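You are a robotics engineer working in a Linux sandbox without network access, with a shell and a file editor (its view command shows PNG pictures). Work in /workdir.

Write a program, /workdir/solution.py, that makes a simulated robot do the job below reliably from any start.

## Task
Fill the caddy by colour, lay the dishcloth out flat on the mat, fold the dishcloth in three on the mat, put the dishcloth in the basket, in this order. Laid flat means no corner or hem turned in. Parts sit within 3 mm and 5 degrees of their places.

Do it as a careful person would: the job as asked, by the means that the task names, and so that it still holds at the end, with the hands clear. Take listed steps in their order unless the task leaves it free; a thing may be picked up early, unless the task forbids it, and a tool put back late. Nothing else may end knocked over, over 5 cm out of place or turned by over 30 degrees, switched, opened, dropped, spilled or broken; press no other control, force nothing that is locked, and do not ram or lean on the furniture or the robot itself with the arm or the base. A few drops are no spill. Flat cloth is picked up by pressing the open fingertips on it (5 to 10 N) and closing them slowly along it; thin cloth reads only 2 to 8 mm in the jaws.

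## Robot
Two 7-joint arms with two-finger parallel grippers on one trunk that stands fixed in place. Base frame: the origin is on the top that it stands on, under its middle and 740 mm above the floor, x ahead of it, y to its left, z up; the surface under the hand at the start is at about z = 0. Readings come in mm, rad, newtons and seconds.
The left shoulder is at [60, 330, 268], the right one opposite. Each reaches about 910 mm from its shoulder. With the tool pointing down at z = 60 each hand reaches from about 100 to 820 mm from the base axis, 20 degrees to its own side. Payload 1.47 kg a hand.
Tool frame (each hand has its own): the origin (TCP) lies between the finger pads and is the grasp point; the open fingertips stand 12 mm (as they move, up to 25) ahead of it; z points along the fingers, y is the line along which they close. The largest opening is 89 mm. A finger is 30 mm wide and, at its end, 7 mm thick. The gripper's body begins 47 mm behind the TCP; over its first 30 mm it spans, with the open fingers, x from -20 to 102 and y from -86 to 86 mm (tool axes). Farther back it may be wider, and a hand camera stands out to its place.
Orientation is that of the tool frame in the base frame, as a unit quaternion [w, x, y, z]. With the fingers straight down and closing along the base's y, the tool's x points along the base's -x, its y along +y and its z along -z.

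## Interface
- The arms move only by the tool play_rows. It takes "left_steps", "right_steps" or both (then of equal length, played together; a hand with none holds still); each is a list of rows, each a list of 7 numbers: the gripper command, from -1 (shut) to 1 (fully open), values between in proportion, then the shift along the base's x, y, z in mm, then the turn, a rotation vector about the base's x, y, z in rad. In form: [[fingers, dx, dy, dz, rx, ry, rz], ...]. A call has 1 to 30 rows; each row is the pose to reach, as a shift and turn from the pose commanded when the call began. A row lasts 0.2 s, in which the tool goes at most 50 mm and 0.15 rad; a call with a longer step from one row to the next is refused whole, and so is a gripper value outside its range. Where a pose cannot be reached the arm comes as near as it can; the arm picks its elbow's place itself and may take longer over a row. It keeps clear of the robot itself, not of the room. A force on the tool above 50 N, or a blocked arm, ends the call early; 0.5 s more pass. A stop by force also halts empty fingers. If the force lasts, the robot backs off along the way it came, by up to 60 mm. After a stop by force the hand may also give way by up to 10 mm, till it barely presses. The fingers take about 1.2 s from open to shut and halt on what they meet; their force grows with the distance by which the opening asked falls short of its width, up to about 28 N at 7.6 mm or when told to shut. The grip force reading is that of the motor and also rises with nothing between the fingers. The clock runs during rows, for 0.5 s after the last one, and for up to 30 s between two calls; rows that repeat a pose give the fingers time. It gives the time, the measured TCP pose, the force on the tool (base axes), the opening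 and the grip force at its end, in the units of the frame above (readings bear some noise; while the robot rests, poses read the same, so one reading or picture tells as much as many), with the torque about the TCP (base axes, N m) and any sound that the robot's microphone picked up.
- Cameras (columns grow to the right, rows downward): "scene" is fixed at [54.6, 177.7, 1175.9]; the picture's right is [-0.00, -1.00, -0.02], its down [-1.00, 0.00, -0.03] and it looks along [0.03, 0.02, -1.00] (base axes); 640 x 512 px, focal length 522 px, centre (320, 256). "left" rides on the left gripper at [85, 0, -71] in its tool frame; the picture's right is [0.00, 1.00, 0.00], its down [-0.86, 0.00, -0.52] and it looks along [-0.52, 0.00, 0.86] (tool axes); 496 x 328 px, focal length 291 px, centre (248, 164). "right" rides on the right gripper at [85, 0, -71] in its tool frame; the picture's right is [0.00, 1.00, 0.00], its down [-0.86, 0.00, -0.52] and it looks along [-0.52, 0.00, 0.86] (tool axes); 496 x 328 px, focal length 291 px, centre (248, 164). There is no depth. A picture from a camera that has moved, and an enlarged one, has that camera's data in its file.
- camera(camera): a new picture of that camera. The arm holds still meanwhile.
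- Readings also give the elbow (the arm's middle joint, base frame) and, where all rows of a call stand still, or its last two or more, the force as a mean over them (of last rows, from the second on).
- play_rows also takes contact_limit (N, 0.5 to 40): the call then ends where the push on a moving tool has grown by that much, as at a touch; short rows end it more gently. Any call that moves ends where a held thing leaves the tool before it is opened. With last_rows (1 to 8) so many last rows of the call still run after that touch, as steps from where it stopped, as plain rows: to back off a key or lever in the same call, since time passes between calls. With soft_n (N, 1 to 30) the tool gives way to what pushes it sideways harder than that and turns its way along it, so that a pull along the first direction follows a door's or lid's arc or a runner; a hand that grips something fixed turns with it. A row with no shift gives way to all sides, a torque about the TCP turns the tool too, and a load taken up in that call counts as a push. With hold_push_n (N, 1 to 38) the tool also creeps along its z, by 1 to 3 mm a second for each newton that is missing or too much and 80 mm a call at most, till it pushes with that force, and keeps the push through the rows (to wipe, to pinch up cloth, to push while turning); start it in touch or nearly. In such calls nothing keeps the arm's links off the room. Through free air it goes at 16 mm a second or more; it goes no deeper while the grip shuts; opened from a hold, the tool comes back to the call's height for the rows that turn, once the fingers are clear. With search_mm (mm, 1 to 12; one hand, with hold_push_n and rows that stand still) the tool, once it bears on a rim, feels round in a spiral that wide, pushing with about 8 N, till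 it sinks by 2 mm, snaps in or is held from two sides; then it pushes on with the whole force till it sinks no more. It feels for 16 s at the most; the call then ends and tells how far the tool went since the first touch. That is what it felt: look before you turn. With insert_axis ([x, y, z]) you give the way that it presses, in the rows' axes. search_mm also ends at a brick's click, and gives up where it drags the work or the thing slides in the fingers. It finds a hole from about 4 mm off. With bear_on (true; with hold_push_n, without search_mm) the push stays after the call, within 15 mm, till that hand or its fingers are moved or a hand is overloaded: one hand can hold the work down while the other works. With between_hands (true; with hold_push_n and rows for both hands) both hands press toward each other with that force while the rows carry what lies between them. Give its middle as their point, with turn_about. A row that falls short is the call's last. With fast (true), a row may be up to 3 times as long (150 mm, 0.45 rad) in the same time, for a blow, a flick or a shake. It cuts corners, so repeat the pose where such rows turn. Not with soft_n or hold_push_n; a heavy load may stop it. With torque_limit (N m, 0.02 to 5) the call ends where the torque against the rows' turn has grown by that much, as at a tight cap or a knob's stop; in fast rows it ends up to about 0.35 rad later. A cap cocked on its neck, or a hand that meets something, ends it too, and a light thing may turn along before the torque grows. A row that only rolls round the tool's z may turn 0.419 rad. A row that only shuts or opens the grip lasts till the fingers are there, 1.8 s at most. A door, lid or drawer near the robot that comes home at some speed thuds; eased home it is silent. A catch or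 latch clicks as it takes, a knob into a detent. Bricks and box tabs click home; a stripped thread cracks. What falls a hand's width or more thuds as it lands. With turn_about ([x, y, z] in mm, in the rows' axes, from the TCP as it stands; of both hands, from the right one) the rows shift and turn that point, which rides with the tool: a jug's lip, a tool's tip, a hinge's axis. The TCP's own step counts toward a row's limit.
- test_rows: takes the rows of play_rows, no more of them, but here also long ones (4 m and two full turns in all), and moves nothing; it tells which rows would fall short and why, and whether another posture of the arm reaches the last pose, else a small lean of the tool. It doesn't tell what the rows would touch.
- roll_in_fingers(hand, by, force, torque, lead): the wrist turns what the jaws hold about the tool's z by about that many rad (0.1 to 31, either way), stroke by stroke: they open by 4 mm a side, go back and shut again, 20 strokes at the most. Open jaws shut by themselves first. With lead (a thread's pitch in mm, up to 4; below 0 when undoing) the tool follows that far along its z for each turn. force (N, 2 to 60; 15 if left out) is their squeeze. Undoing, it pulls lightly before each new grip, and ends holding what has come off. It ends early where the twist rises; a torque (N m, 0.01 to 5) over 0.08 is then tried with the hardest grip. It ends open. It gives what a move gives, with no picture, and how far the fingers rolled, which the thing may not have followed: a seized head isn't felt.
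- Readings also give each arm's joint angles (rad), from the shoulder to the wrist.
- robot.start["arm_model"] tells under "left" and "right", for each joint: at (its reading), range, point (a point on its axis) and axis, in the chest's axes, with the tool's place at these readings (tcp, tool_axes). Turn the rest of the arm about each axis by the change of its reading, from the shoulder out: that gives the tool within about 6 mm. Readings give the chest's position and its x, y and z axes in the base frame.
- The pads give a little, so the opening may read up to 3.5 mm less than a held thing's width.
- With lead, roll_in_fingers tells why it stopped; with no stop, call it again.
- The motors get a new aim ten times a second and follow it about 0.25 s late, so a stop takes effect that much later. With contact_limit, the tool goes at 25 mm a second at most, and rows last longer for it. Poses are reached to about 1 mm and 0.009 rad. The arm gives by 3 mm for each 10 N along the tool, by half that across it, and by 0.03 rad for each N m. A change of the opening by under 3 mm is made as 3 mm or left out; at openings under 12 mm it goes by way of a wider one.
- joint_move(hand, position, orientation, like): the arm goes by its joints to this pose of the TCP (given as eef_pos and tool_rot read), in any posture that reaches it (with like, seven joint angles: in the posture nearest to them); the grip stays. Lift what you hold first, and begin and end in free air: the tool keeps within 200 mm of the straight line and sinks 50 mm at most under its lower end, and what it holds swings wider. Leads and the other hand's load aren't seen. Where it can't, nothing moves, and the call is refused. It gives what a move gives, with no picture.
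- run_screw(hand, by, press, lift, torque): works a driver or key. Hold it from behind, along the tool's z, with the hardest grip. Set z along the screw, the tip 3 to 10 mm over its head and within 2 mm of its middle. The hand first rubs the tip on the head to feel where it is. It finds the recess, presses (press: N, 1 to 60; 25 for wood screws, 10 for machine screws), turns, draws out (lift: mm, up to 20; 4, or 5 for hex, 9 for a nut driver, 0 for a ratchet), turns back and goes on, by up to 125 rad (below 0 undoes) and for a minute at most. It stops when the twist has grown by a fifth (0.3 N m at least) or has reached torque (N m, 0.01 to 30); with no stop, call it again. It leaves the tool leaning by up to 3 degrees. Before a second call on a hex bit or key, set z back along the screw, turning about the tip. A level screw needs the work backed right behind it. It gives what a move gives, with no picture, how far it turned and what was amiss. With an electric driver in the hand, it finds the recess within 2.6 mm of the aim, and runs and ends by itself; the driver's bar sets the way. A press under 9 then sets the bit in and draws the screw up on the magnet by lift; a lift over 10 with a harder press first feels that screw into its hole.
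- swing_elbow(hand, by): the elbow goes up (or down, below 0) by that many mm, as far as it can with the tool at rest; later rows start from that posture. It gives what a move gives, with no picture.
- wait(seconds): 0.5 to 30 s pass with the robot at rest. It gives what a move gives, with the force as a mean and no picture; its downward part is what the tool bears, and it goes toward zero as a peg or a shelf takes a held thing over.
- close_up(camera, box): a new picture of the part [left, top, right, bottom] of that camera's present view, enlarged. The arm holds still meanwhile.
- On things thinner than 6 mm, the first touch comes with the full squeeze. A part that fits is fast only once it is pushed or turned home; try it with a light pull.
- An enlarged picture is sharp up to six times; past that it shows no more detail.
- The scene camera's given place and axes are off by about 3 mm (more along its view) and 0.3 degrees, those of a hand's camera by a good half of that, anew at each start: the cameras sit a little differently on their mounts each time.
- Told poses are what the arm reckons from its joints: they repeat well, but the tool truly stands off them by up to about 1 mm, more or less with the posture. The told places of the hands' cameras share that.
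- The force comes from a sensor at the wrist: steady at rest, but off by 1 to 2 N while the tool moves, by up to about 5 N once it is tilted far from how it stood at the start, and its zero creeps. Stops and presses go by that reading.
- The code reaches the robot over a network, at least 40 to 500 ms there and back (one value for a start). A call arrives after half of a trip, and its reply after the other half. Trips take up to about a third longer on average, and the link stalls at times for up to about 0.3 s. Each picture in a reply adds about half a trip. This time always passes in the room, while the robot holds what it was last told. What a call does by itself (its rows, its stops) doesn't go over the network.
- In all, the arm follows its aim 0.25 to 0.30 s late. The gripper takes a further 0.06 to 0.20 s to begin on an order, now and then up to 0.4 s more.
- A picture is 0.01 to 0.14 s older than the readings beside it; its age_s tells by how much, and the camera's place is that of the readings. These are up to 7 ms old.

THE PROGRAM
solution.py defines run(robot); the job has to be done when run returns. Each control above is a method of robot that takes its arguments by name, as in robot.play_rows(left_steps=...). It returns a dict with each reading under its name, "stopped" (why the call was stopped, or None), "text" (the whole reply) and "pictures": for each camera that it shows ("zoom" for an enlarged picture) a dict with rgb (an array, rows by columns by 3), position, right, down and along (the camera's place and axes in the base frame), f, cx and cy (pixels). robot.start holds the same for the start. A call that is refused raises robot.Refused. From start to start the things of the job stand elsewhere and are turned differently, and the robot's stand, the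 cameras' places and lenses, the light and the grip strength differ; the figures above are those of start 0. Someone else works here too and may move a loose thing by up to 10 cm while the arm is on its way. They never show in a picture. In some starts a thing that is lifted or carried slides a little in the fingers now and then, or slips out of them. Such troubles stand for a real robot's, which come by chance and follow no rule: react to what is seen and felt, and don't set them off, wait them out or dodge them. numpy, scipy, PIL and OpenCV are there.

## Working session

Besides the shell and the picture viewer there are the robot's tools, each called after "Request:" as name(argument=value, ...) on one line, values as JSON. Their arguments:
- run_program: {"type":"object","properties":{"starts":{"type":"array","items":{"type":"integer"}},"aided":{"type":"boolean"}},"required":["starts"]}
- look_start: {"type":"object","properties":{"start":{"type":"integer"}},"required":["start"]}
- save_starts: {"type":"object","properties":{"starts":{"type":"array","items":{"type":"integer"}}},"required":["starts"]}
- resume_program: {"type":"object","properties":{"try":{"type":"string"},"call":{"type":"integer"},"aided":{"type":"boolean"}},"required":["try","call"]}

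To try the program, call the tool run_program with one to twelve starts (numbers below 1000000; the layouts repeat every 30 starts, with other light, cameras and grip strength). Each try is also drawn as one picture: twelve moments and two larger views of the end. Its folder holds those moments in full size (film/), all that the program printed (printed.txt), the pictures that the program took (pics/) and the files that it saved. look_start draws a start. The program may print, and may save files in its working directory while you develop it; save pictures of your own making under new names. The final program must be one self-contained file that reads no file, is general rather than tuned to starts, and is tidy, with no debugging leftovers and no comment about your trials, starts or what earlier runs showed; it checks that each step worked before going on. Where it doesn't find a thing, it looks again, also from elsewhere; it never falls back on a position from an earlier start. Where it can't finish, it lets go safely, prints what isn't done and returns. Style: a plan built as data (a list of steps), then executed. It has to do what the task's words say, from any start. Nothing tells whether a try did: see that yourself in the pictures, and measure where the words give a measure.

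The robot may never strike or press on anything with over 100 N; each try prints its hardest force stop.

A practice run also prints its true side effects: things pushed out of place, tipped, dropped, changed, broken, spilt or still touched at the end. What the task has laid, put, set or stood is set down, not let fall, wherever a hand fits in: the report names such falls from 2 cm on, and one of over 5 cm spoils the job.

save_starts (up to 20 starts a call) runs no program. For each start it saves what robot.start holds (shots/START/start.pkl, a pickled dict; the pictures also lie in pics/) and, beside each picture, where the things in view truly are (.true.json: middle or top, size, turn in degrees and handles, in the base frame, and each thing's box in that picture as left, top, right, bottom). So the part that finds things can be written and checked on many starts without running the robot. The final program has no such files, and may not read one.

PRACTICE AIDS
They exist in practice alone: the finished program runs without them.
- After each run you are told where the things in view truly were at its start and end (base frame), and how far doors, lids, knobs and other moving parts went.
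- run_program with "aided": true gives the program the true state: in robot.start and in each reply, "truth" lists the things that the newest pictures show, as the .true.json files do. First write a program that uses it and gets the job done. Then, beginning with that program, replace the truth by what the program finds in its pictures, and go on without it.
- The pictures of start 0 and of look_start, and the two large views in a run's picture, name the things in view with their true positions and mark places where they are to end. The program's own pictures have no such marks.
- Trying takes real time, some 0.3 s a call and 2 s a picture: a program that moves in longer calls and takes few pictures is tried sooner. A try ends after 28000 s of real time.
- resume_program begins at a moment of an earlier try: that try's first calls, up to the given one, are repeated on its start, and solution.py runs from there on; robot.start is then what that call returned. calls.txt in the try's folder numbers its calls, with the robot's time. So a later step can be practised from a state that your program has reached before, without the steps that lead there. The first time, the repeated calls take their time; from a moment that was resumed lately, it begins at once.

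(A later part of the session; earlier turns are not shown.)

Request:
run_program(starts=[84,85,86,87,88,89,90,91,92,93,94,95], aided=false)

```text
start 84: the program ran to its end; ended at 595 s after 263 calls; force stops 0; side effects: none; picture: runs/061_start84/film.png
truly, at the start (base frame, mm): mint tin middle [222.0, -125.0, 36.0], turned 125.0 degrees; assam tin middle [435.0, -125.0, 36.0], turned 50.0 degrees; rooibos tin middle [132.0, -128.0, 36.0], turned 146.0 degrees; camomile tin middle [364.0, -133.0, 36.0], turned 67.0 degrees; jasmine tin middle [285.0, -136.0, 36.0], turned 92.0 degrees; dishcloth middle [213.0, 594.0, 23.0], its own corners [[68.0, 555.0, 9.0], [312.0, 511.0, 13.0], [359.0, 636.0, 9.0], [114.0, 696.0, 9.0]], 32% lying open; mat top [280.0, 180.0, 3.0], turned 90.0 degrees; cloth basket top [189.0, 604.0, 8.0], turned 73.0 degrees; basket middle [189.0, 604.0, 21.0], turned 73.0 degrees; tea caddy middle [295.0, -225.0, 14.0], turned 90.0 degrees
truly, at the end (base frame, mm): mint tin middle [411.0, -237.0, 42.0], turned 125.0 degrees; assam tin middle [354.0, -237.0, 42.0], turned 48.0 degrees; rooibos tin middle [294.0, -237.0, 42.0], turned 149.0 degrees; camomile tin middle [237.0, -238.0, 42.0], turned 66.0 degrees; jasmine tin middle [180.0, -238.0, 42.0], turned 92.0 degrees; dishcloth middle [184.0, 605.0, 15.0], its own corners [[65.0, 716.0, 25.0], [36.0, 608.0, 10.0], [296.0, 494.0, 13.0], [248.0, 585.0, 18.0]], 35% lying open; mat top [280.0, 180.0, 3.0], turned 90.0 degrees; cloth basket top [189.0, 604.0, 8.0], turned 73.0 degrees; tea caddy middle [295.0, -225.0, 14.0], turned 90.0 degrees; basket middle [189.0, 604.0, 21.0], turned 73.0 degrees
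Done: find the mat
Setback: a tin slid in the fingers
Done: fill the caddy by colour
Done: lay the dishcloth out flat
Done: fold the dishcloth in three
Done: put the dishcloth in the basket

start 85: the program ran to its end; ended at 424 s after 216 calls; force stops 0; side effects: none; picture: runs/061_start85/film.png
truly, at the start (base frame, mm): mint tin middle [222.0, -127.0, 36.0], turned 125.0 degrees; assam tin middle [442.0, -128.0, 36.0], turned 46.0 degrees; rooibos tin middle [132.0, -128.0, 36.0], turned 144.0 degrees; camomile tin middle [357.0, -139.0, 36.0], turned 85.0 degrees; jasmine tin middle [293.0, -143.0, 36.0], turned 92.0 degrees; dishcloth middle [299.0, 586.0, 23.0], its own corners [[159.0, 531.0, 9.0], [406.0, 514.0, 13.0], [439.0, 644.0, 9.0], [189.0, 677.0, 9.0]], 32% lying open; mat top [280.0, 180.0, 3.0], turned 90.0 degrees; basket middle [273.0, 594.0, 21.0], turned 79.0 degrees; tea caddy middle [295.0, -225.0, 14.0], turned 90.0 degrees
truly, at the end (base frame, mm): mint tin middle [411.0, -238.0, 42.0], turned 120.0 degrees; assam tin middle [353.0, -237.0, 42.0], turned 47.0 degrees; rooibos tin middle [296.0, -237.0, 42.0], turned 145.0 degrees; camomile tin middle [236.0, -236.0, 42.0], turned 85.0 degrees; jasmine tin middle [178.0, -237.0, 42.0], turned 96.0 degrees; dishcloth middle [268.0, 589.0, 16.0], its own corners [[429.0, 643.0, 9.0], [402.0, 505.0, 9.0], [115.0, 529.0, 22.0], [143.0, 669.0, 37.0]], 36% lying open; mat top [280.0, 180.0, 3.0], turned 90.0 degrees; cloth basket top [273.0, 593.0, 8.0], turned 79.0 degrees; tea caddy middle [295.0, -225.0, 14.0], turned 90.0 degrees; basket middle [273.0, 593.0, 21.0], turned 79.0 degrees
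Done: find the mat
Done: fill the caddy by colour
Done: lay the dishcloth out flat
Done: fold the dishcloth in three
Done: put the dishcloth in the basket

start 86: the program ran to its end; ended at 471 s after 214 calls; force stops 0; side effects: none; picture: runs/061_start86/film.png
truly, at the start (base frame, mm): mint tin middle [222.0, -125.0, 36.0], turned 125.0 degrees; assam tin middle [434.0, -124.0, 36.0], turned 44.0 degrees; rooibos tin middle [105.0, -114.0, 36.0], turned 144.0 degrees; camomile tin middle [364.0, -125.0, 36.0], turned 80.0 degrees; jasmine tin middle [290.0, -140.0, 36.0], turned 95.0 degrees; dishcloth middle [297.0, 609.0, 23.0], its own corners [[190.0, 504.0, 9.0], [424.0, 585.0, 13.0], [403.0, 717.0, 9.0], [160.0, 650.0, 9.0]], 32% lying open; cloth basket top [271.0, 606.0, 8.0], turned 102.0 degrees; basket middle [271.0, 606.0, 21.0], turned 102.0 degrees; tea caddy middle [295.0, -225.0, 14.0], turned 90.0 degrees
truly, at the end (base frame, mm): mint tin middle [412.0, -237.0, 42.0], turned 126.0 degrees; assam tin middle [355.0, -237.0, 42.0], turned 45.0 degrees; rooibos tin middle [294.0, -237.0, 42.0], turned 145.0 degrees; camomile tin middle [238.0, -237.0, 42.0], turned 81.0 degrees; jasmine tin middle [180.0, -237.0, 42.0], turned 96.0 degrees; dishcloth middle [272.0, 606.0, 13.0], its own corners [[419.0, 691.0, 15.0], [425.0, 563.0, 9.0], [148.0, 504.0, 14.0], [136.0, 651.0, 34.0]], 37% lying open; mat top [280.0, 180.0, 3.0], turned 90.0 degrees; cloth basket top [271.0, 604.0, 8.0], turned 102.0 degrees; tea caddy middle [295.0, -225.0, 14.0], turned 90.0 degrees; basket middle [271.0, 604.0, 21.0], turned 102.0 degrees
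Done: find the mat
Done: fill the caddy by colour
Done: lay the dishcloth out flat
Done: fold the dishcloth in three
Done: put the dishcloth in the basket

start 87: the program ran to its end; ended at 444 s after 236 calls; force stops 0; side effects: none; picture: runs/061_start87/film.png
truly, at the start (base frame, mm): mint tin middle [225.0, -119.0, 36.0], turned 122.0 degrees; assam tin middle [443.0, -135.0, 36.0], turned 59.0 degrees; rooibos tin middle [89.0, -116.0, 36.0], turned 133.0 degrees; camomile tin middle [359.0, -130.0, 36.0], turned 52.0 degrees; jasmine tin middle [291.0, -140.0, 36.0], turned 101.0 degrees; dishcloth middle [249.0, 570.0, 23.0], its own corners [[112.0, 506.0, 9.0], [360.0, 505.0, 13.0], [385.0, 636.0, 9.0], [133.0, 653.0, 9.0]], 33% lying open; mat top [280.0, 180.0, 3.0], turned 90.0 degrees; cloth basket top [223.0, 576.0, 8.0], turned 83.0 degrees; basket middle [223.0, 576.0, 21.0], turned 83.0 degrees; tea caddy middle [295.0, -225.0, 14.0], turned 90.0 degrees
truly, at the end (base frame, mm): mint tin middle [411.0, -237.0, 42.0], turned 122.0 degrees; assam tin middle [354.0, -236.0, 42.0], turned 60.0 degrees; rooibos tin middle [296.0, -237.0, 42.0], turned 132.0 degrees; camomile tin middle [237.0, -237.0, 42.0], turned 53.0 degrees; jasmine tin middle [180.0, -237.0, 42.0], turned 102.0 degrees; dishcloth middle [225.0, 570.0, 12.0], its own corners [[382.0, 636.0, 10.0], [370.0, 501.0, 10.0], [76.0, 499.0, 13.0], [102.0, 646.0, 29.0]], 38% lying open; mat top [280.0, 180.0, 3.0], turned 90.0 degrees; cloth basket top [223.0, 576.0, 8.0], turned 83.0 degrees; tea caddy middle [295.0, -225.0, 14.0], turned 90.0 degrees; basket middle [223.0, 576.0, 21.0], turned 83.0 degrees
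Done: find the mat
Done: fill the caddy by colour
Done: lay the dishcloth out flat
Done: fold the dishcloth in three
Done: put the dishcloth in the basket

start 88: the program ran to its end; ended at 468 s after 225 calls; force stops 0; side effects: none; picture: runs/061_start88/film.png
truly, at the start (base frame, mm): mint tin middle [222.0, -125.0, 36.0], turned 125.0 degrees; assam tin middle [448.0, -121.0, 36.0], turned 58.0 degrees; rooibos tin middle [116.0, -122.0, 36.0], turned 146.0 degrees; camomile tin middle [361.0, -136.0, 36.0], turned 70.0 degrees; jasmine tin middle [294.0, -123.0, 36.0], turned 97.0 degrees; dishcloth middle [275.0, 609.0, 23.0], its own corners [[157.0, 517.0, 9.0], [399.0, 571.0, 13.0], [394.0, 704.0, 9.0], [145.0, 665.0, 9.0]], 32% lying open; mat top [280.0, 180.0, 3.0], turned 90.0 degrees; cloth basket top [249.0, 609.0, 8.0], turned 96.0 degrees; basket middle [249.0, 609.0, 21.0], turned 96.0 degrees; tea caddy middle [295.0, -225.0, 14.0], turned 90.0 degrees
truly, at the end (base frame, mm): mint tin middle [411.0, -237.0, 42.0], turned 121.0 degrees; assam tin middle [353.0, -238.0, 42.0], turned 58.0 degrees; rooibos tin middle [295.0, -237.0, 42.0], turned 150.0 degrees; camomile tin middle [236.0, -237.0, 42.0], turned 65.0 degrees; jasmine tin middle [178.0, -237.0, 42.0], turned 98.0 degrees; dishcloth middle [248.0, 610.0, 13.0], its own corners [[394.0, 693.0, 9.0], [391.0, 542.0, 9.0], [124.0, 527.0, 15.0], [110.0, 662.0, 37.0]], 35% lying open; mat top [280.0, 180.0, 3.0], turned 90.0 degrees; cloth basket top [249.0, 609.0, 8.0], turned 96.0 degrees; tea caddy middle [295.0, -225.0, 14.0], turned 90.0 degrees; basket middle [249.0, 609.0, 21.0], turned 96.0 degrees
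Done: find the mat
Done: fill the caddy by colour
Done: lay the dishcloth out flat
Done: fold the dishcloth in three
Done: put the dishcloth in the basket

start 89: the program ran to its end; ended at 235 s after 103 calls; force stops 0; side effects: none; picture: runs/061_start89/film.png
truly, at the start (base frame, mm): mint tin middle [222.0, -125.0, 36.0], turned 125.0 degrees; assam tin middle [434.0, -120.0, 36.0], turned 44.0 degrees; rooibos tin middle [75.0, -102.0, 36.0], turned 131.0 degrees; camomile tin middle [363.0, -116.0, 36.0], turned 72.0 degrees; jasmine tin middle [296.0, -118.0, 36.0], turned 97.0 degrees; dishcloth middle [268.0, 566.0, 23.0], its own corners [[150.0, 472.0, 9.0], [392.0, 529.0, 13.0], [385.0, 662.0, 9.0], [136.0, 620.0, 9.0]], 32% lying open; cloth basket top [241.0, 566.0, 8.0], turned 96.0 degrees; basket middle [241.0, 566.0, 21.0], turned 96.0 degrees
truly, at the end (base frame, mm): mint tin middle [222.0, -125.0, 36.0], turned 125.0 degrees; assam tin middle [434.0, -120.0, 36.0], turned 44.0 degrees; rooibos tin middle [75.0, -102.0, 36.0], turned 131.0 degrees; camomile tin middle [363.0, -116.0, 36.0], turned 72.0 degrees; jasmine tin middle [296.0, -118.0, 36.0], turned 97.0 degrees; dishcloth middle [268.0, 566.0, 23.0], its own corners [[150.0, 472.0, 9.0], [392.0, 529.0, 13.0], [385.0, 662.0, 9.0], [136.0, 620.0, 9.0]], 32% lying open; cloth basket top [241.0, 566.0, 8.0], turned 96.0 degrees; tea caddy middle [295.0, -225.0, 14.0], turned 90.0 degrees
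Done: find the mat
Setback: a lying tin is no longer where it was
Setback: a lying tin was not held
Setback: a lying tin was not held
Setback: a lying tin is no longer where it was
Setback: a lying tin is no longer where it was
Setback: a lying tin is no longer where it was
Setback: a lying tin is no longer where it was
Setback: a lying tin is no longer where it was
Setback: a lying tin is no longer where it was
Setback: a lying tin is no longer where it was
Setback: a lying tin was not held
Setback: a lying tin was not held
Setback: a lying tin is no longer where it was
Setback: a lying tin was not held
Not done: fill the caddy by colour
Not done: lay the dishcloth out flat
Not done: fold the dishcloth in three
Not done: put the dishcloth in the basket

start 90: the program ran to its end; ended at 515 s after 226 calls; force stops 0; side effects: none; picture: runs/061_start90/film.png
truly, at the start (base frame, mm): mint tin middle [223.0, -126.0, 36.0], turned 129.0 degrees; assam tin middle [440.0, -123.0, 36.0], turned 40.0 degrees; rooibos tin middle [100.0, -140.0, 36.0], turned 160.0 degrees; camomile tin middle [358.0, -137.0, 36.0], turned 84.0 degrees; jasmine tin middle [293.0, -125.0, 36.0], turned 100.0 degrees; dishcloth middle [304.0, 585.0, 23.0], its own corners [[164.0, 529.0, 9.0], [412.0, 515.0, 13.0], [444.0, 644.0, 9.0], [193.0, 675.0, 9.0]], 32% lying open; cloth basket top [278.0, 593.0, 8.0], turned 80.0 degrees; basket middle [278.0, 593.0, 21.0], turned 80.0 degrees; tea caddy middle [295.0, -225.0, 14.0], turned 90.0 degrees
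truly, at the end (base frame, mm): mint tin middle [412.0, -238.0, 42.0], turned 129.0 degrees; assam tin middle [353.0, -237.0, 42.0], turned 41.0 degrees; rooibos tin middle [294.0, -237.0, 42.0], turned 160.0 degrees; camomile tin middle [237.0, -237.0, 42.0], turned 84.0 degrees; jasmine tin middle [179.0, -237.0, 42.0], turned 101.0 degrees; dishcloth middle [279.0, 593.0, 12.0], its own corners [[439.0, 632.0, 16.0], [412.0, 515.0, 13.0], [127.0, 543.0, 17.0], [155.0, 659.0, 27.0]], 36% lying open; mat top [280.0, 180.0, 3.0], turned 90.0 degrees; cloth basket top [278.0, 590.0, 8.0], turned 80.0 degrees; tea caddy middle [295.0, -225.0, 14.0], turned 90.0 degrees; basket middle [278.0, 590.0, 21.0], turned 80.0 degrees
Done: find the mat
Done: fill the caddy by colour
Done: lay the dishcloth out flat
Done: fold the dishcloth in three
Done: put the dishcloth in the basket

start 91: the program ran to its end; ended at 689 s after 420 calls; force stops 0; side effects: none; picture: runs/061_start91/film.png
truly, at the start (base frame, mm): mint tin middle [225.0, -135.0, 36.0], turned 129.0 degrees; assam tin middle [433.0, -124.0, 36.0], turned 53.0 degrees; rooibos tin middle [91.0, -122.0, 36.0], turned 154.0 degrees; camomile tin middle [355.0, -127.0, 36.0], turned 84.0 degrees; jasmine tin middle [290.0, -114.0, 36.0], turned 96.0 degrees; dishcloth middle [280.0, 585.0, 23.0], its own corners [[148.0, 512.0, 9.0], [396.0, 528.0, 13.0], [411.0, 660.0, 9.0], [159.0, 660.0, 9.0]], 32% lying open; cloth basket top [254.0, 589.0, 8.0], turned 87.0 degrees; basket middle [254.0, 589.0, 21.0], turned 87.0 degrees; tea caddy middle [295.0, -225.0, 14.0], turned 90.0 degrees
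truly, at the end (base frame, mm): mint tin middle [411.0, -237.0, 42.0], turned 135.0 degrees; assam tin middle [353.0, -237.0, 42.0], turned 49.0 degrees; rooibos tin middle [296.0, -237.0, 42.0], turned 154.0 degrees; camomile tin middle [236.0, -237.0, 42.0], turned 83.0 degrees; jasmine tin middle [179.0, -236.0, 42.0], turned 97.0 degrees; dishcloth middle [252.0, 582.0, 15.0], its own corners [[408.0, 646.0, 9.0], [394.0, 516.0, 10.0], [103.0, 505.0, 18.0], [121.0, 650.0, 36.0]], 37% lying open; mat top [280.0, 180.0, 3.0], turned 90.0 degrees; cloth basket top [254.0, 588.0, 8.0], turned 87.0 degrees; tea caddy middle [295.0, -225.0, 14.0], turned 90.0 degrees; basket middle [254.0, 588.0, 21.0], turned 87.0 degrees
Done: find the mat
Setback: a tin slid in the fingers
Setback: a tin slid in the fingers
Setback: a tin is no longer where it was
Setback: a tin could not be gripped
Setback: a tin slid in the fingers
Setback: a tin slid in the fingers
Setback: a tin slid in the fingers
Setback: a tin slid in the fingers
Done: fill the caddy by colour
Done: lay the dishcloth out flat
Done: fold the dishcloth in three
Done: put the dishcloth in the basket

start 92: the program ran to its end; ended at 454 s after 249 calls; force stops 0; side effects: none; picture: runs/061_start92/film.png
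truly, at the start (base frame, mm): mint tin middle [222.0, -125.0, 36.0], turned 125.0 degrees; assam tin middle [437.0, -134.0, 36.0], turned 47.0 degrees; rooibos tin middle [99.0, -135.0, 36.0], turned 158.0 degrees; camomile tin middle [365.0, -145.0, 36.0], turned 90.0 degrees; jasmine tin middle [291.0, -129.0, 36.0], turned 105.0 degrees; dishcloth middle [263.0, 593.0, 23.0], its own corners [[139.0, 510.0, 9.0], [384.0, 547.0, 13.0], [388.0, 680.0, 9.0], [137.0, 658.0, 9.0]], 32% lying open; mat top [280.0, 180.0, 3.0], turned 90.0 degrees; cloth basket top [237.0, 595.0, 8.0], turned 92.0 degrees; basket middle [237.0, 595.0, 21.0], turned 92.0 degrees; tea caddy middle [295.0, -225.0, 14.0], turned 90.0 degrees
truly, at the end (base frame, mm): mint tin middle [412.0, -237.0, 42.0], turned 125.0 degrees; assam tin middle [353.0, -237.0, 42.0], turned 47.0 degrees; rooibos tin middle [294.0, -238.0, 42.0], turned 158.0 degrees; camomile tin middle [237.0, -237.0, 42.0], turned 90.0 degrees; jasmine tin middle [180.0, -237.0, 42.0], turned 105.0 degrees; dishcloth middle [238.0, 584.0, 16.0], its own corners [[382.0, 664.0, 9.0], [380.0, 572.0, 9.0], [108.0, 497.0, 9.0], [98.0, 621.0, 27.0]], 31% lying open; mat top [280.0, 180.0, 3.0], turned 90.0 degrees; cloth basket top [237.0, 590.0, 8.0], turned 92.0 degrees; tea caddy middle [295.0, -225.0, 14.0], turned 90.0 degrees; basket middle [237.0, 590.0, 21.0], turned 92.0 degrees
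Done: find the mat
Setback: a tin slid in the fingers
Done: fill the caddy by colour
Done: lay the dishcloth out flat
Done: fold the dishcloth in three
Done: put the dishcloth in the basket

start 93: the program ran to its end; ended at 403 s after 214 calls; force stops 0; side effects: none; picture: runs/061_start93/film.png
truly, at the start (base frame, mm): mint tin middle [222.0, -125.0, 36.0], turned 125.0 degrees; assam tin middle [451.0, -119.0, 36.0], turned 44.0 degrees; rooibos tin middle [102.0, -137.0, 36.0], turned 159.0 degrees; camomile tin middle [365.0, -124.0, 36.0], turned 72.0 degrees; jasmine tin middle [294.0, -116.0, 36.0], turned 90.0 degrees; dishcloth middle [298.0, 605.0, 23.0], its own corners [[174.0, 520.0, 9.0], [419.0, 561.0, 13.0], [421.0, 694.0, 9.0], [170.0, 668.0, 9.0]], 32% lying open; cloth basket top [271.0, 607.0, 8.0], turned 93.0 degrees; basket middle [271.0, 607.0, 21.0], turned 93.0 degrees; tea caddy middle [295.0, -225.0, 14.0], turned 90.0 degrees
truly, at the end (base frame, mm): mint tin middle [410.0, -237.0, 42.0], turned 126.0 degrees; assam tin middle [352.0, -237.0, 42.0], turned 45.0 degrees; rooibos tin middle [295.0, -238.0, 42.0], turned 160.0 degrees; camomile tin middle [236.0, -237.0, 42.0], turned 72.0 degrees; jasmine tin middle [178.0, -237.0, 42.0], turned 90.0 degrees; dishcloth middle [275.0, 611.0, 13.0], its own corners [[427.0, 678.0, 9.0], [416.0, 554.0, 10.0], [147.0, 533.0, 12.0], [146.0, 669.0, 39.0]], 34% lying open; mat top [280.0, 180.0, 3.0], turned 90.0 degrees; cloth basket top [271.0, 605.0, 8.0], turned 93.0 degrees; tea caddy middle [295.0, -225.0, 14.0], turned 90.0 degrees; basket middle [271.0, 605.0, 21.0], turned 93.0 degrees
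Done: find the mat
Done: fill the caddy by colour
Done: lay the dishcloth out flat
Done: fold the dishcloth in three
Done: put the dishcloth in the basket

start 94: the program ran to its end; ended at 440 s after 215 calls; force stops 0; side effects: none; picture: runs/061_start94/film.png
truly, at the start (base frame, mm): mint tin middle [225.0, -129.0, 36.0], turned 122.0 degrees; assam tin middle [441.0, -131.0, 36.0], turned 35.0 degrees; rooibos tin middle [132.0, -139.0, 36.0], turned 164.0 degrees; camomile tin middle [373.0, -130.0, 36.0], turned 74.0 degrees; jasmine tin middle [311.0, -120.0, 36.0], turned 96.0 degrees; dishcloth middle [286.0, 562.0, 23.0], its own corners [[160.0, 481.0, 9.0], [406.0, 513.0, 13.0], [412.0, 646.0, 9.0], [161.0, 629.0, 9.0]], 32% lying open; mat top [280.0, 180.0, 3.0], turned 90.0 degrees; cloth basket top [260.0, 565.0, 8.0], turned 91.0 degrees; basket middle [260.0, 565.0, 21.0], turned 91.0 degrees; tea caddy middle [295.0, -225.0, 14.0], turned 90.0 degrees
truly, at the end (base frame, mm): mint tin middle [411.0, -237.0, 42.0], turned 124.0 degrees; assam tin middle [353.0, -237.0, 42.0], turned 37.0 degrees; rooibos tin middle [294.0, -237.0, 42.0], turned 165.0 degrees; camomile tin middle [236.0, -236.0, 42.0], turned 75.0 degrees; jasmine tin middle [178.0, -236.0, 42.0], turned 97.0 degrees; dishcloth middle [256.0, 549.0, 15.0], its own corners [[398.0, 640.0, 9.0], [398.0, 508.0, 9.0], [137.0, 487.0, 15.0], [115.0, 604.0, 29.0]], 34% lying open; mat top [280.0, 180.0, 3.0], turned 90.0 degrees; cloth basket top [260.0, 564.0, 8.0], turned 91.0 degrees; tea caddy middle [295.0, -225.0, 14.0], turned 90.0 degrees; basket middle [260.0, 564.0, 21.0], turned 91.0 degrees
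Done: find the mat
Done: fill the caddy by colour
Done: lay the dishcloth out flat
Done: fold the dishcloth in three
Done: put the dishcloth in the basket

start 95: the program ran to its end; ended at 397 s after 216 calls; force stops 0; side effects: none; picture: runs/061_start95/film.png
truly, at the start (base frame, mm): mint tin middle [222.0, -122.0, 36.0], turned 128.0 degrees; assam tin middle [435.0, -123.0, 36.0], turned 44.0 degrees; rooibos tin middle [113.0, -135.0, 36.0], turned 165.0 degrees; camomile tin middle [361.0, -123.0, 36.0], turned 69.0 degrees; jasmine tin middle [288.0, -120.0, 36.0], turned 89.0 degrees; dishcloth middle [225.0, 587.0, 23.0], its own corners [[100.0, 503.0, 9.0], [345.0, 540.0, 13.0], [349.0, 674.0, 9.0], [98.0, 652.0, 9.0]], 32% lying open; mat top [280.0, 180.0, 3.0], turned 90.0 degrees; cloth basket top [198.0, 589.0, 8.0], turned 92.0 degrees; basket middle [198.0, 589.0, 21.0], turned 92.0 degrees; tea caddy middle [295.0, -225.0, 14.0], turned 90.0 degrees
truly, at the end (base frame, mm): mint tin middle [411.0, -237.0, 42.0], turned 128.0 degrees; assam tin middle [353.0, -237.0, 42.0], turned 44.0 degrees; rooibos tin middle [295.0, -236.0, 42.0], turned 165.0 degrees; camomile tin middle [238.0, -237.0, 42.0], turned 69.0 degrees; jasmine tin middle [180.0, -237.0, 42.0], turned 90.0 degrees; dishcloth middle [197.0, 586.0, 14.0], its own corners [[346.0, 650.0, 9.0], [344.0, 537.0, 9.0], [57.0, 492.0, 16.0], [63.0, 648.0, 26.0]], 37% lying open; mat top [280.0, 180.0, 3.0], turned 90.0 degrees; cloth basket top [198.0, 588.0, 8.0], turned 92.0 degrees; tea caddy middle [295.0, -225.0, 14.0], turned 90.0 degrees; basket middle [198.0, 588.0, 21.0], turned 92.0 degrees
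Done: find the mat
Done: fill the caddy by colour
Done: lay the dishcloth out flat
Done: fold the dishcloth in three
Done: put the dishcloth in the basket
```

```bash
cd /workdir && cat src/c_tins.py
```

```text
# ---------------------------------------------------------------- the job

class Setback(Exception):
    """A step did not go as planned and has to be begun anew."""


class Job:
    """The arms, and what has been seen so far."""

    def __init__(self, robot):
        self.arms = Arms(robot)
        self.cast = {}
        self.row = None
        self.mat = None
        self.sheet = None
        self.doubted = False
        self.spans_tried = []
        self.overhang = OVERHANG

    def survey(self, hand, xy, yaw, height=540):
        """A picture from straight above xy; it has to show a part of the mat."""
        self.arms.go(hand, view_pose(xy, height, yaw), opening=OPEN)
        picture = self.arms.picture(hand)
        self.cast[hand] = colour_cast(picture)
        return picture

    def close_look(self, hand, middle, half_size, z):
        picture = anchored(self.arms.picture(hand), self.arms.frame(hand)[0])
        return Plan(picture, self.cast[hand], middle, half_size, z)


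# ---------------------------------------------------------------- the caddy

TIN_VIEWS = [((280, -160), -270), ((340, -90), -255), ((240, -90), -275), ((320, -220), -245)]
RIGHT_ASIDE = pose((400, -480), 350, -60)
LID_EDGE = TIN_HEIGHT - 1.5
TIN_GRIP = 27                 # fingertips above the foot of a held tin
TIN_OPENING = 62
OVER_TINS = 120
CRAMPED = 72                  # at a lesser x the robot's own body is in the way of an upright hand
LOOK_FROM = 90                # fingertips above what is looked at closely


class Tin:
    """A tin, standing or lying along an axis, and the hole that has its colour."""

    def __init__(self, hole, label, colour, place, axis):
        self.hole, self.label, self.colour, self.place, self.axis = hole, label, colour, place, axis

    def is_home(self):
        return self.axis is None and length(self.place - self.hole) < 10


def survey_caddy(job):
    job.arms.go('right', RIGHT_ASIDE)
    for xy, yaw in TIN_VIEWS:
        picture = job.survey('left', xy, yaw)
        tops, lids, lying = (Plan(picture, job.cast['left'], (230, -130), (290, 290), z) for z in (CADDY_TOP, TIN_HEIGHT, TIN_RADIUS))
        tins = []
        for hole, label, colour in find_slots(tops, job.row):
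            place = find_tin(lids, colour)
            found = find_fallen_tin(lying, colour, label) if place is None else (place, None)
            tins += [Tin(hole, label, colour, *found)] if found else []
        if len(tins) == 5:
            job.row = unit(heading(tins[-1].hole - tins[0].hole))
            return tins
    raise Setback('the caddy and its five tins are not all in sight')


def hover(arms, xy, z, yaw):
    arms.go('left', pose((max(xy[0], 130), xy[1]), z, yaw), opening=TIN_OPENING)


def holds_tin(arms):
    return abs(arms.gap('left') - 2 * TIN_RADIUS + 1) < 4


def lower_and_let_go(arms, place, lowest):
    """Lowers the left hand until what it holds bears on something, opens it and lifts it clear."""
    arms.go('left', np.r_[place, lowest, arms.pose('left')[3:]], contact_limit=4)
    arms.jaws(['left'], [TIN_OPENING - 6])
    arms.go('left', arms.raised('left', max(20, OVER_TINS - arms.pose('left')[2])))


def stand_up(job, tin, others):
    """Takes a lying tin by its sides and stands it on the mat."""
    arms = job.arms
    yaw = heading(tin.axis) + 180
    yaw += best_yaw('left', [(tin.place, yaw)], -180, 360)
    hover(arms, tin.place - 25 * tin.axis, TIN_HEIGHT + LOOK_FROM, yaw)
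    found = find_fallen_tin(job.close_look('left', tin.place, 110, TIN_RADIUS), tin.colour, tin.label)
    if not found:
        raise Setback('a lying tin is no longer where it was')
    grip, yaw = found[0] + 12 * found[1], heading(found[1]) + 180
    yaw += best_yaw('left', [(grip, yaw)], arms.yaw['left'], 360)
    arms.go('left', pose(grip, 130, yaw), pose(grip, 90, yaw))
    arms.go('left', pose(grip, -3, yaw), contact_limit=4)
    arms.go('left', arms.raised('left', 4))
    arms.jaws(['left'], [0])
    spots = [job.mat[0] + [x, 60] for x in (240, 170, 310)]
    spot = max(spots, key=lambda spot: min(130, *(length(spot - other) for other in others)))
    side = heading(spot - ARM_BASE['left']) - 270
    if not holds_tin(arms) or arms.go('left', arms.raised('left', 85), pose(spot, 90, side), pose(spot, 75, side, -82 * unit(side))):
        arms.jaws(['left'], [TIN_OPENING])
        arms.go('left', pose(arms.pose('left')[:2], 160, arms.yaw['left']))
        raise Setback('a lying tin was not held')
    lower_and_let_go(arms, spot, 30)
    arms.go('left', pose(spot, 200, side))
    tin.place, tin.axis = spot + 22 * unit(side), None


def bring_out(job, tin):
    """Reaches in aslant for a tin that stands close to the robot, and stands it beside the mat."""
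    arms, spot = job.arms, job.mat[0] + [20, -37]
    hover(arms, tin.place, TIN_HEIGHT + LOOK_FROM, -180)
    place = find_tin(job.close_look('left', tin.place, 130, LID_EDGE), tin.colour)
    if place is None or place[0] > CRAMPED + 10:
        raise Setback('a tin is no longer where it was')
    for lean, yaw in itertools.product((14, 26), (-180, -205, -230, -255)):
        at = lambda xy, z: pose(xy + 0.4 * lean * unit(yaw), z, yaw, lean * unit(yaw))
        way_in, way_out = [at(spot, OVER_TINS), at(place, 95), at(place, 42)], [at(place, 52), at(spot, 52)]
        if arms.reaches('left', *way_in, *way_out):
            break
    else:
        raise Setback('a tin stands out of reach')
    if not arms.go('left', *way_in, contact_limit=4):
        arms.jaws(['left'], [0])
    if not holds_tin(arms) or arms.go('left', *way_out, contact_limit=4) or not holds_tin(arms):
        arms.jaws(['left'], [TIN_OPENING])
        arms.go('left', at(arms.pose('left')[:2], 95), way_in[0])
        raise Setback('a tin could not be brought out')
    lower_and_let_go(arms, way_out[-1][:2], 38)
    tin.place = spot


def grip_yaw(tin, others):
    """A yaw at which the fingers come down clear of the other tins."""
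    def room(yaw):
        fingers = [tin + side * 42 * unit(yaw + 90) for side in (-1, 1)]
        return min([length(finger - other) for finger in fingers for other in others] + [44])
    return max((-180, -205, -155, -230, -130, -270), key=room)


def grip_tin(job, tin, others):
    """Closes the left hand on a standing tin; returns where its middle is, ahead of the fingers."""
    arms = job.arms
    for _ in range(5):
        yaw = grip_yaw(tin.place, others)
        hover(arms, tin.place, TIN_HEIGHT + LOOK_FROM, yaw)
        expected, tin.place = tin.place, find_tin(job.close_look('left', tin.place, 130, LID_EDGE), tin.colour)
        if tin.place is None or tin.place[0] < CRAMPED - 10:
            raise Setback('a tin is no longer where it was')
        if length(tin.place - expected) > 15:
            continue
        arms.go('left', pose(tin.place, TIN_HEIGHT + 20, yaw))
        again = find_tin(job.close_look('left', tin.place, 130, LID_EDGE), tin.colour)
        if again is not None and length(again - tin.place) > 6:
            tin.place = again
            continue
        blocked = arms.go('left', pose(tin.place, TIN_GRIP, yaw), contact_limit=4)
        if blocked and arms.pose('left')[2] < CADDY_TOP + 5:
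            blocked = arms.go('left', arms.raised('left', 4))
        if not blocked:
            arms.jaws(['left'], [0])
            if holds_tin(arms):
                return (tin.place - arms.pose('left')[:2]) @ unit(yaw)
            arms.jaws(['left'], [TIN_OPENING])
        arms.go('left', arms.raised('left', OVER_TINS - arms.pose('left')[2]))
    raise Setback('a tin could not be gripped')


def tin_route(start, goal, yaw, others):
    """Poses, from the present one on, that lead a held tin just over the caddy's top and round the others.

    One of them lies where the tin first overlaps the caddy, so that a tin that has slid down cannot push it far.
    """
    to_overlap = lambda p: (p[:2] - goal) @ unit(yaw - 90) - (CADDY_SIZE[1] / 2 - HOLE_ROW + TIN_RADIUS - 7)
    corners = way_round(start[:2], goal, others, 57)
    z = start[2] + (CADDY_TOP + 8 if corners else TIN_HEIGHT + 20)
    route = [start, pose(start[:2], z, start[3])]
    for corner in corners or [goal]:
        here, there = route[-1], pose(corner, z, yaw)
        before, past = to_overlap(here), -to_overlap(there)
        for stop in [here + (there - here) * before / (before + past), there] if min(before, past) > 5 else [there]:
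            route += list(np.linspace(route[-1], stop, math.ceil(length((stop - route[-1])[:2]) / 80) + 1)[1:])
    return route


def take_tin_back(arms, route):
    """Goes back along a route, a little higher, and stands the held tin where it was."""
    arms.go('left', arms.raised('left', 10), *(p + [0, 0, 10, 0, 0, 0] for p in route[:0:-1]), step=20)
    lower_and_let_go(arms, route[0][:2], route[0][2] - 4)


def put_tin_home(job, tin, others):
    arms = job.arms
    yaw = heading(job.row) - 180
    hover(arms, tin.hole, CADDY_TOP + LOOK_FROM + 20, yaw)
    plan = job.close_look('left', tin.hole, 50, CADDY_TOP)
    hole = centre_outline(plan, tin.hole, circle(HOLE_RADIUS), 12)
    if contrasts(plan, hole[None], circle(HOLE_RADIUS))[0, 4:13].mean() < 0.25:
        raise Setback('the caddy is no longer where it was')
    aim = hole - grip_tin(job, tin, others) * unit(yaw)
    route, gripped = tin_route(arms.pose('left'), aim, yaw, others), arms.picture('left')
    for i, station in enumerate(route[1:], 1):
        stopped = arms.go('left', station, contact_limit=4)
        if not holds_tin(arms):
            arms.jaws(['left'], [TIN_OPENING])
            arms.go('left', arms.raised('left', 90))
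            raise Setback('a tin slipped out of the fingers')
        if stopped or i + 1 < len(route) and has_slid(gripped, arms.picture('left')):
            take_tin_back(arms, route[:i])
            raise Setback('a tin slid in the fingers')
    is_high = lambda: arms.pose('left')[2] > route[0][2] + CADDY_TOP - 8
    for _ in range(2):
        if is_high():
            arms.go('left', pose(aim, route[0][2] - 4, yaw), contact_limit=4)
    if is_high() and holds_tin(arms) and not has_slid(gripped, arms.picture('left')):
        arms.jaws(['left'], [0, 0], hold_push_n=8, search_mm=5)
        DEV(job,'searched',hole) #DEV
        if is_high():
            take_tin_back(arms, route)
            raise Setback('a tin did not go into its hole')
    arms.jaws(['left'], [46, TIN_OPENING - 6])
    arms.go('left', arms.raised('left', OVER_TINS - arms.pose('left')[2]))
    tin.place = hole


def fill_caddy(job):
    tins = survey_caddy(job)
    others = lambda tin: [other.place for other in tins if other is not tin]
    for tin in tins:
        if tin.axis is not None:
            stand_up(job, tin, others(tin))
    for tin in sorted(tins, key=lambda tin: tin.place[0] < CRAMPED):
        if tin.place[0] < CRAMPED:
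            bring_out(job, tin)
        if not tin.is_home():
            put_tin_home(job, tin, others(tin))


def caddy_is_full(job):
    return all(tin.is_home() for tin in survey_caddy(job))
```

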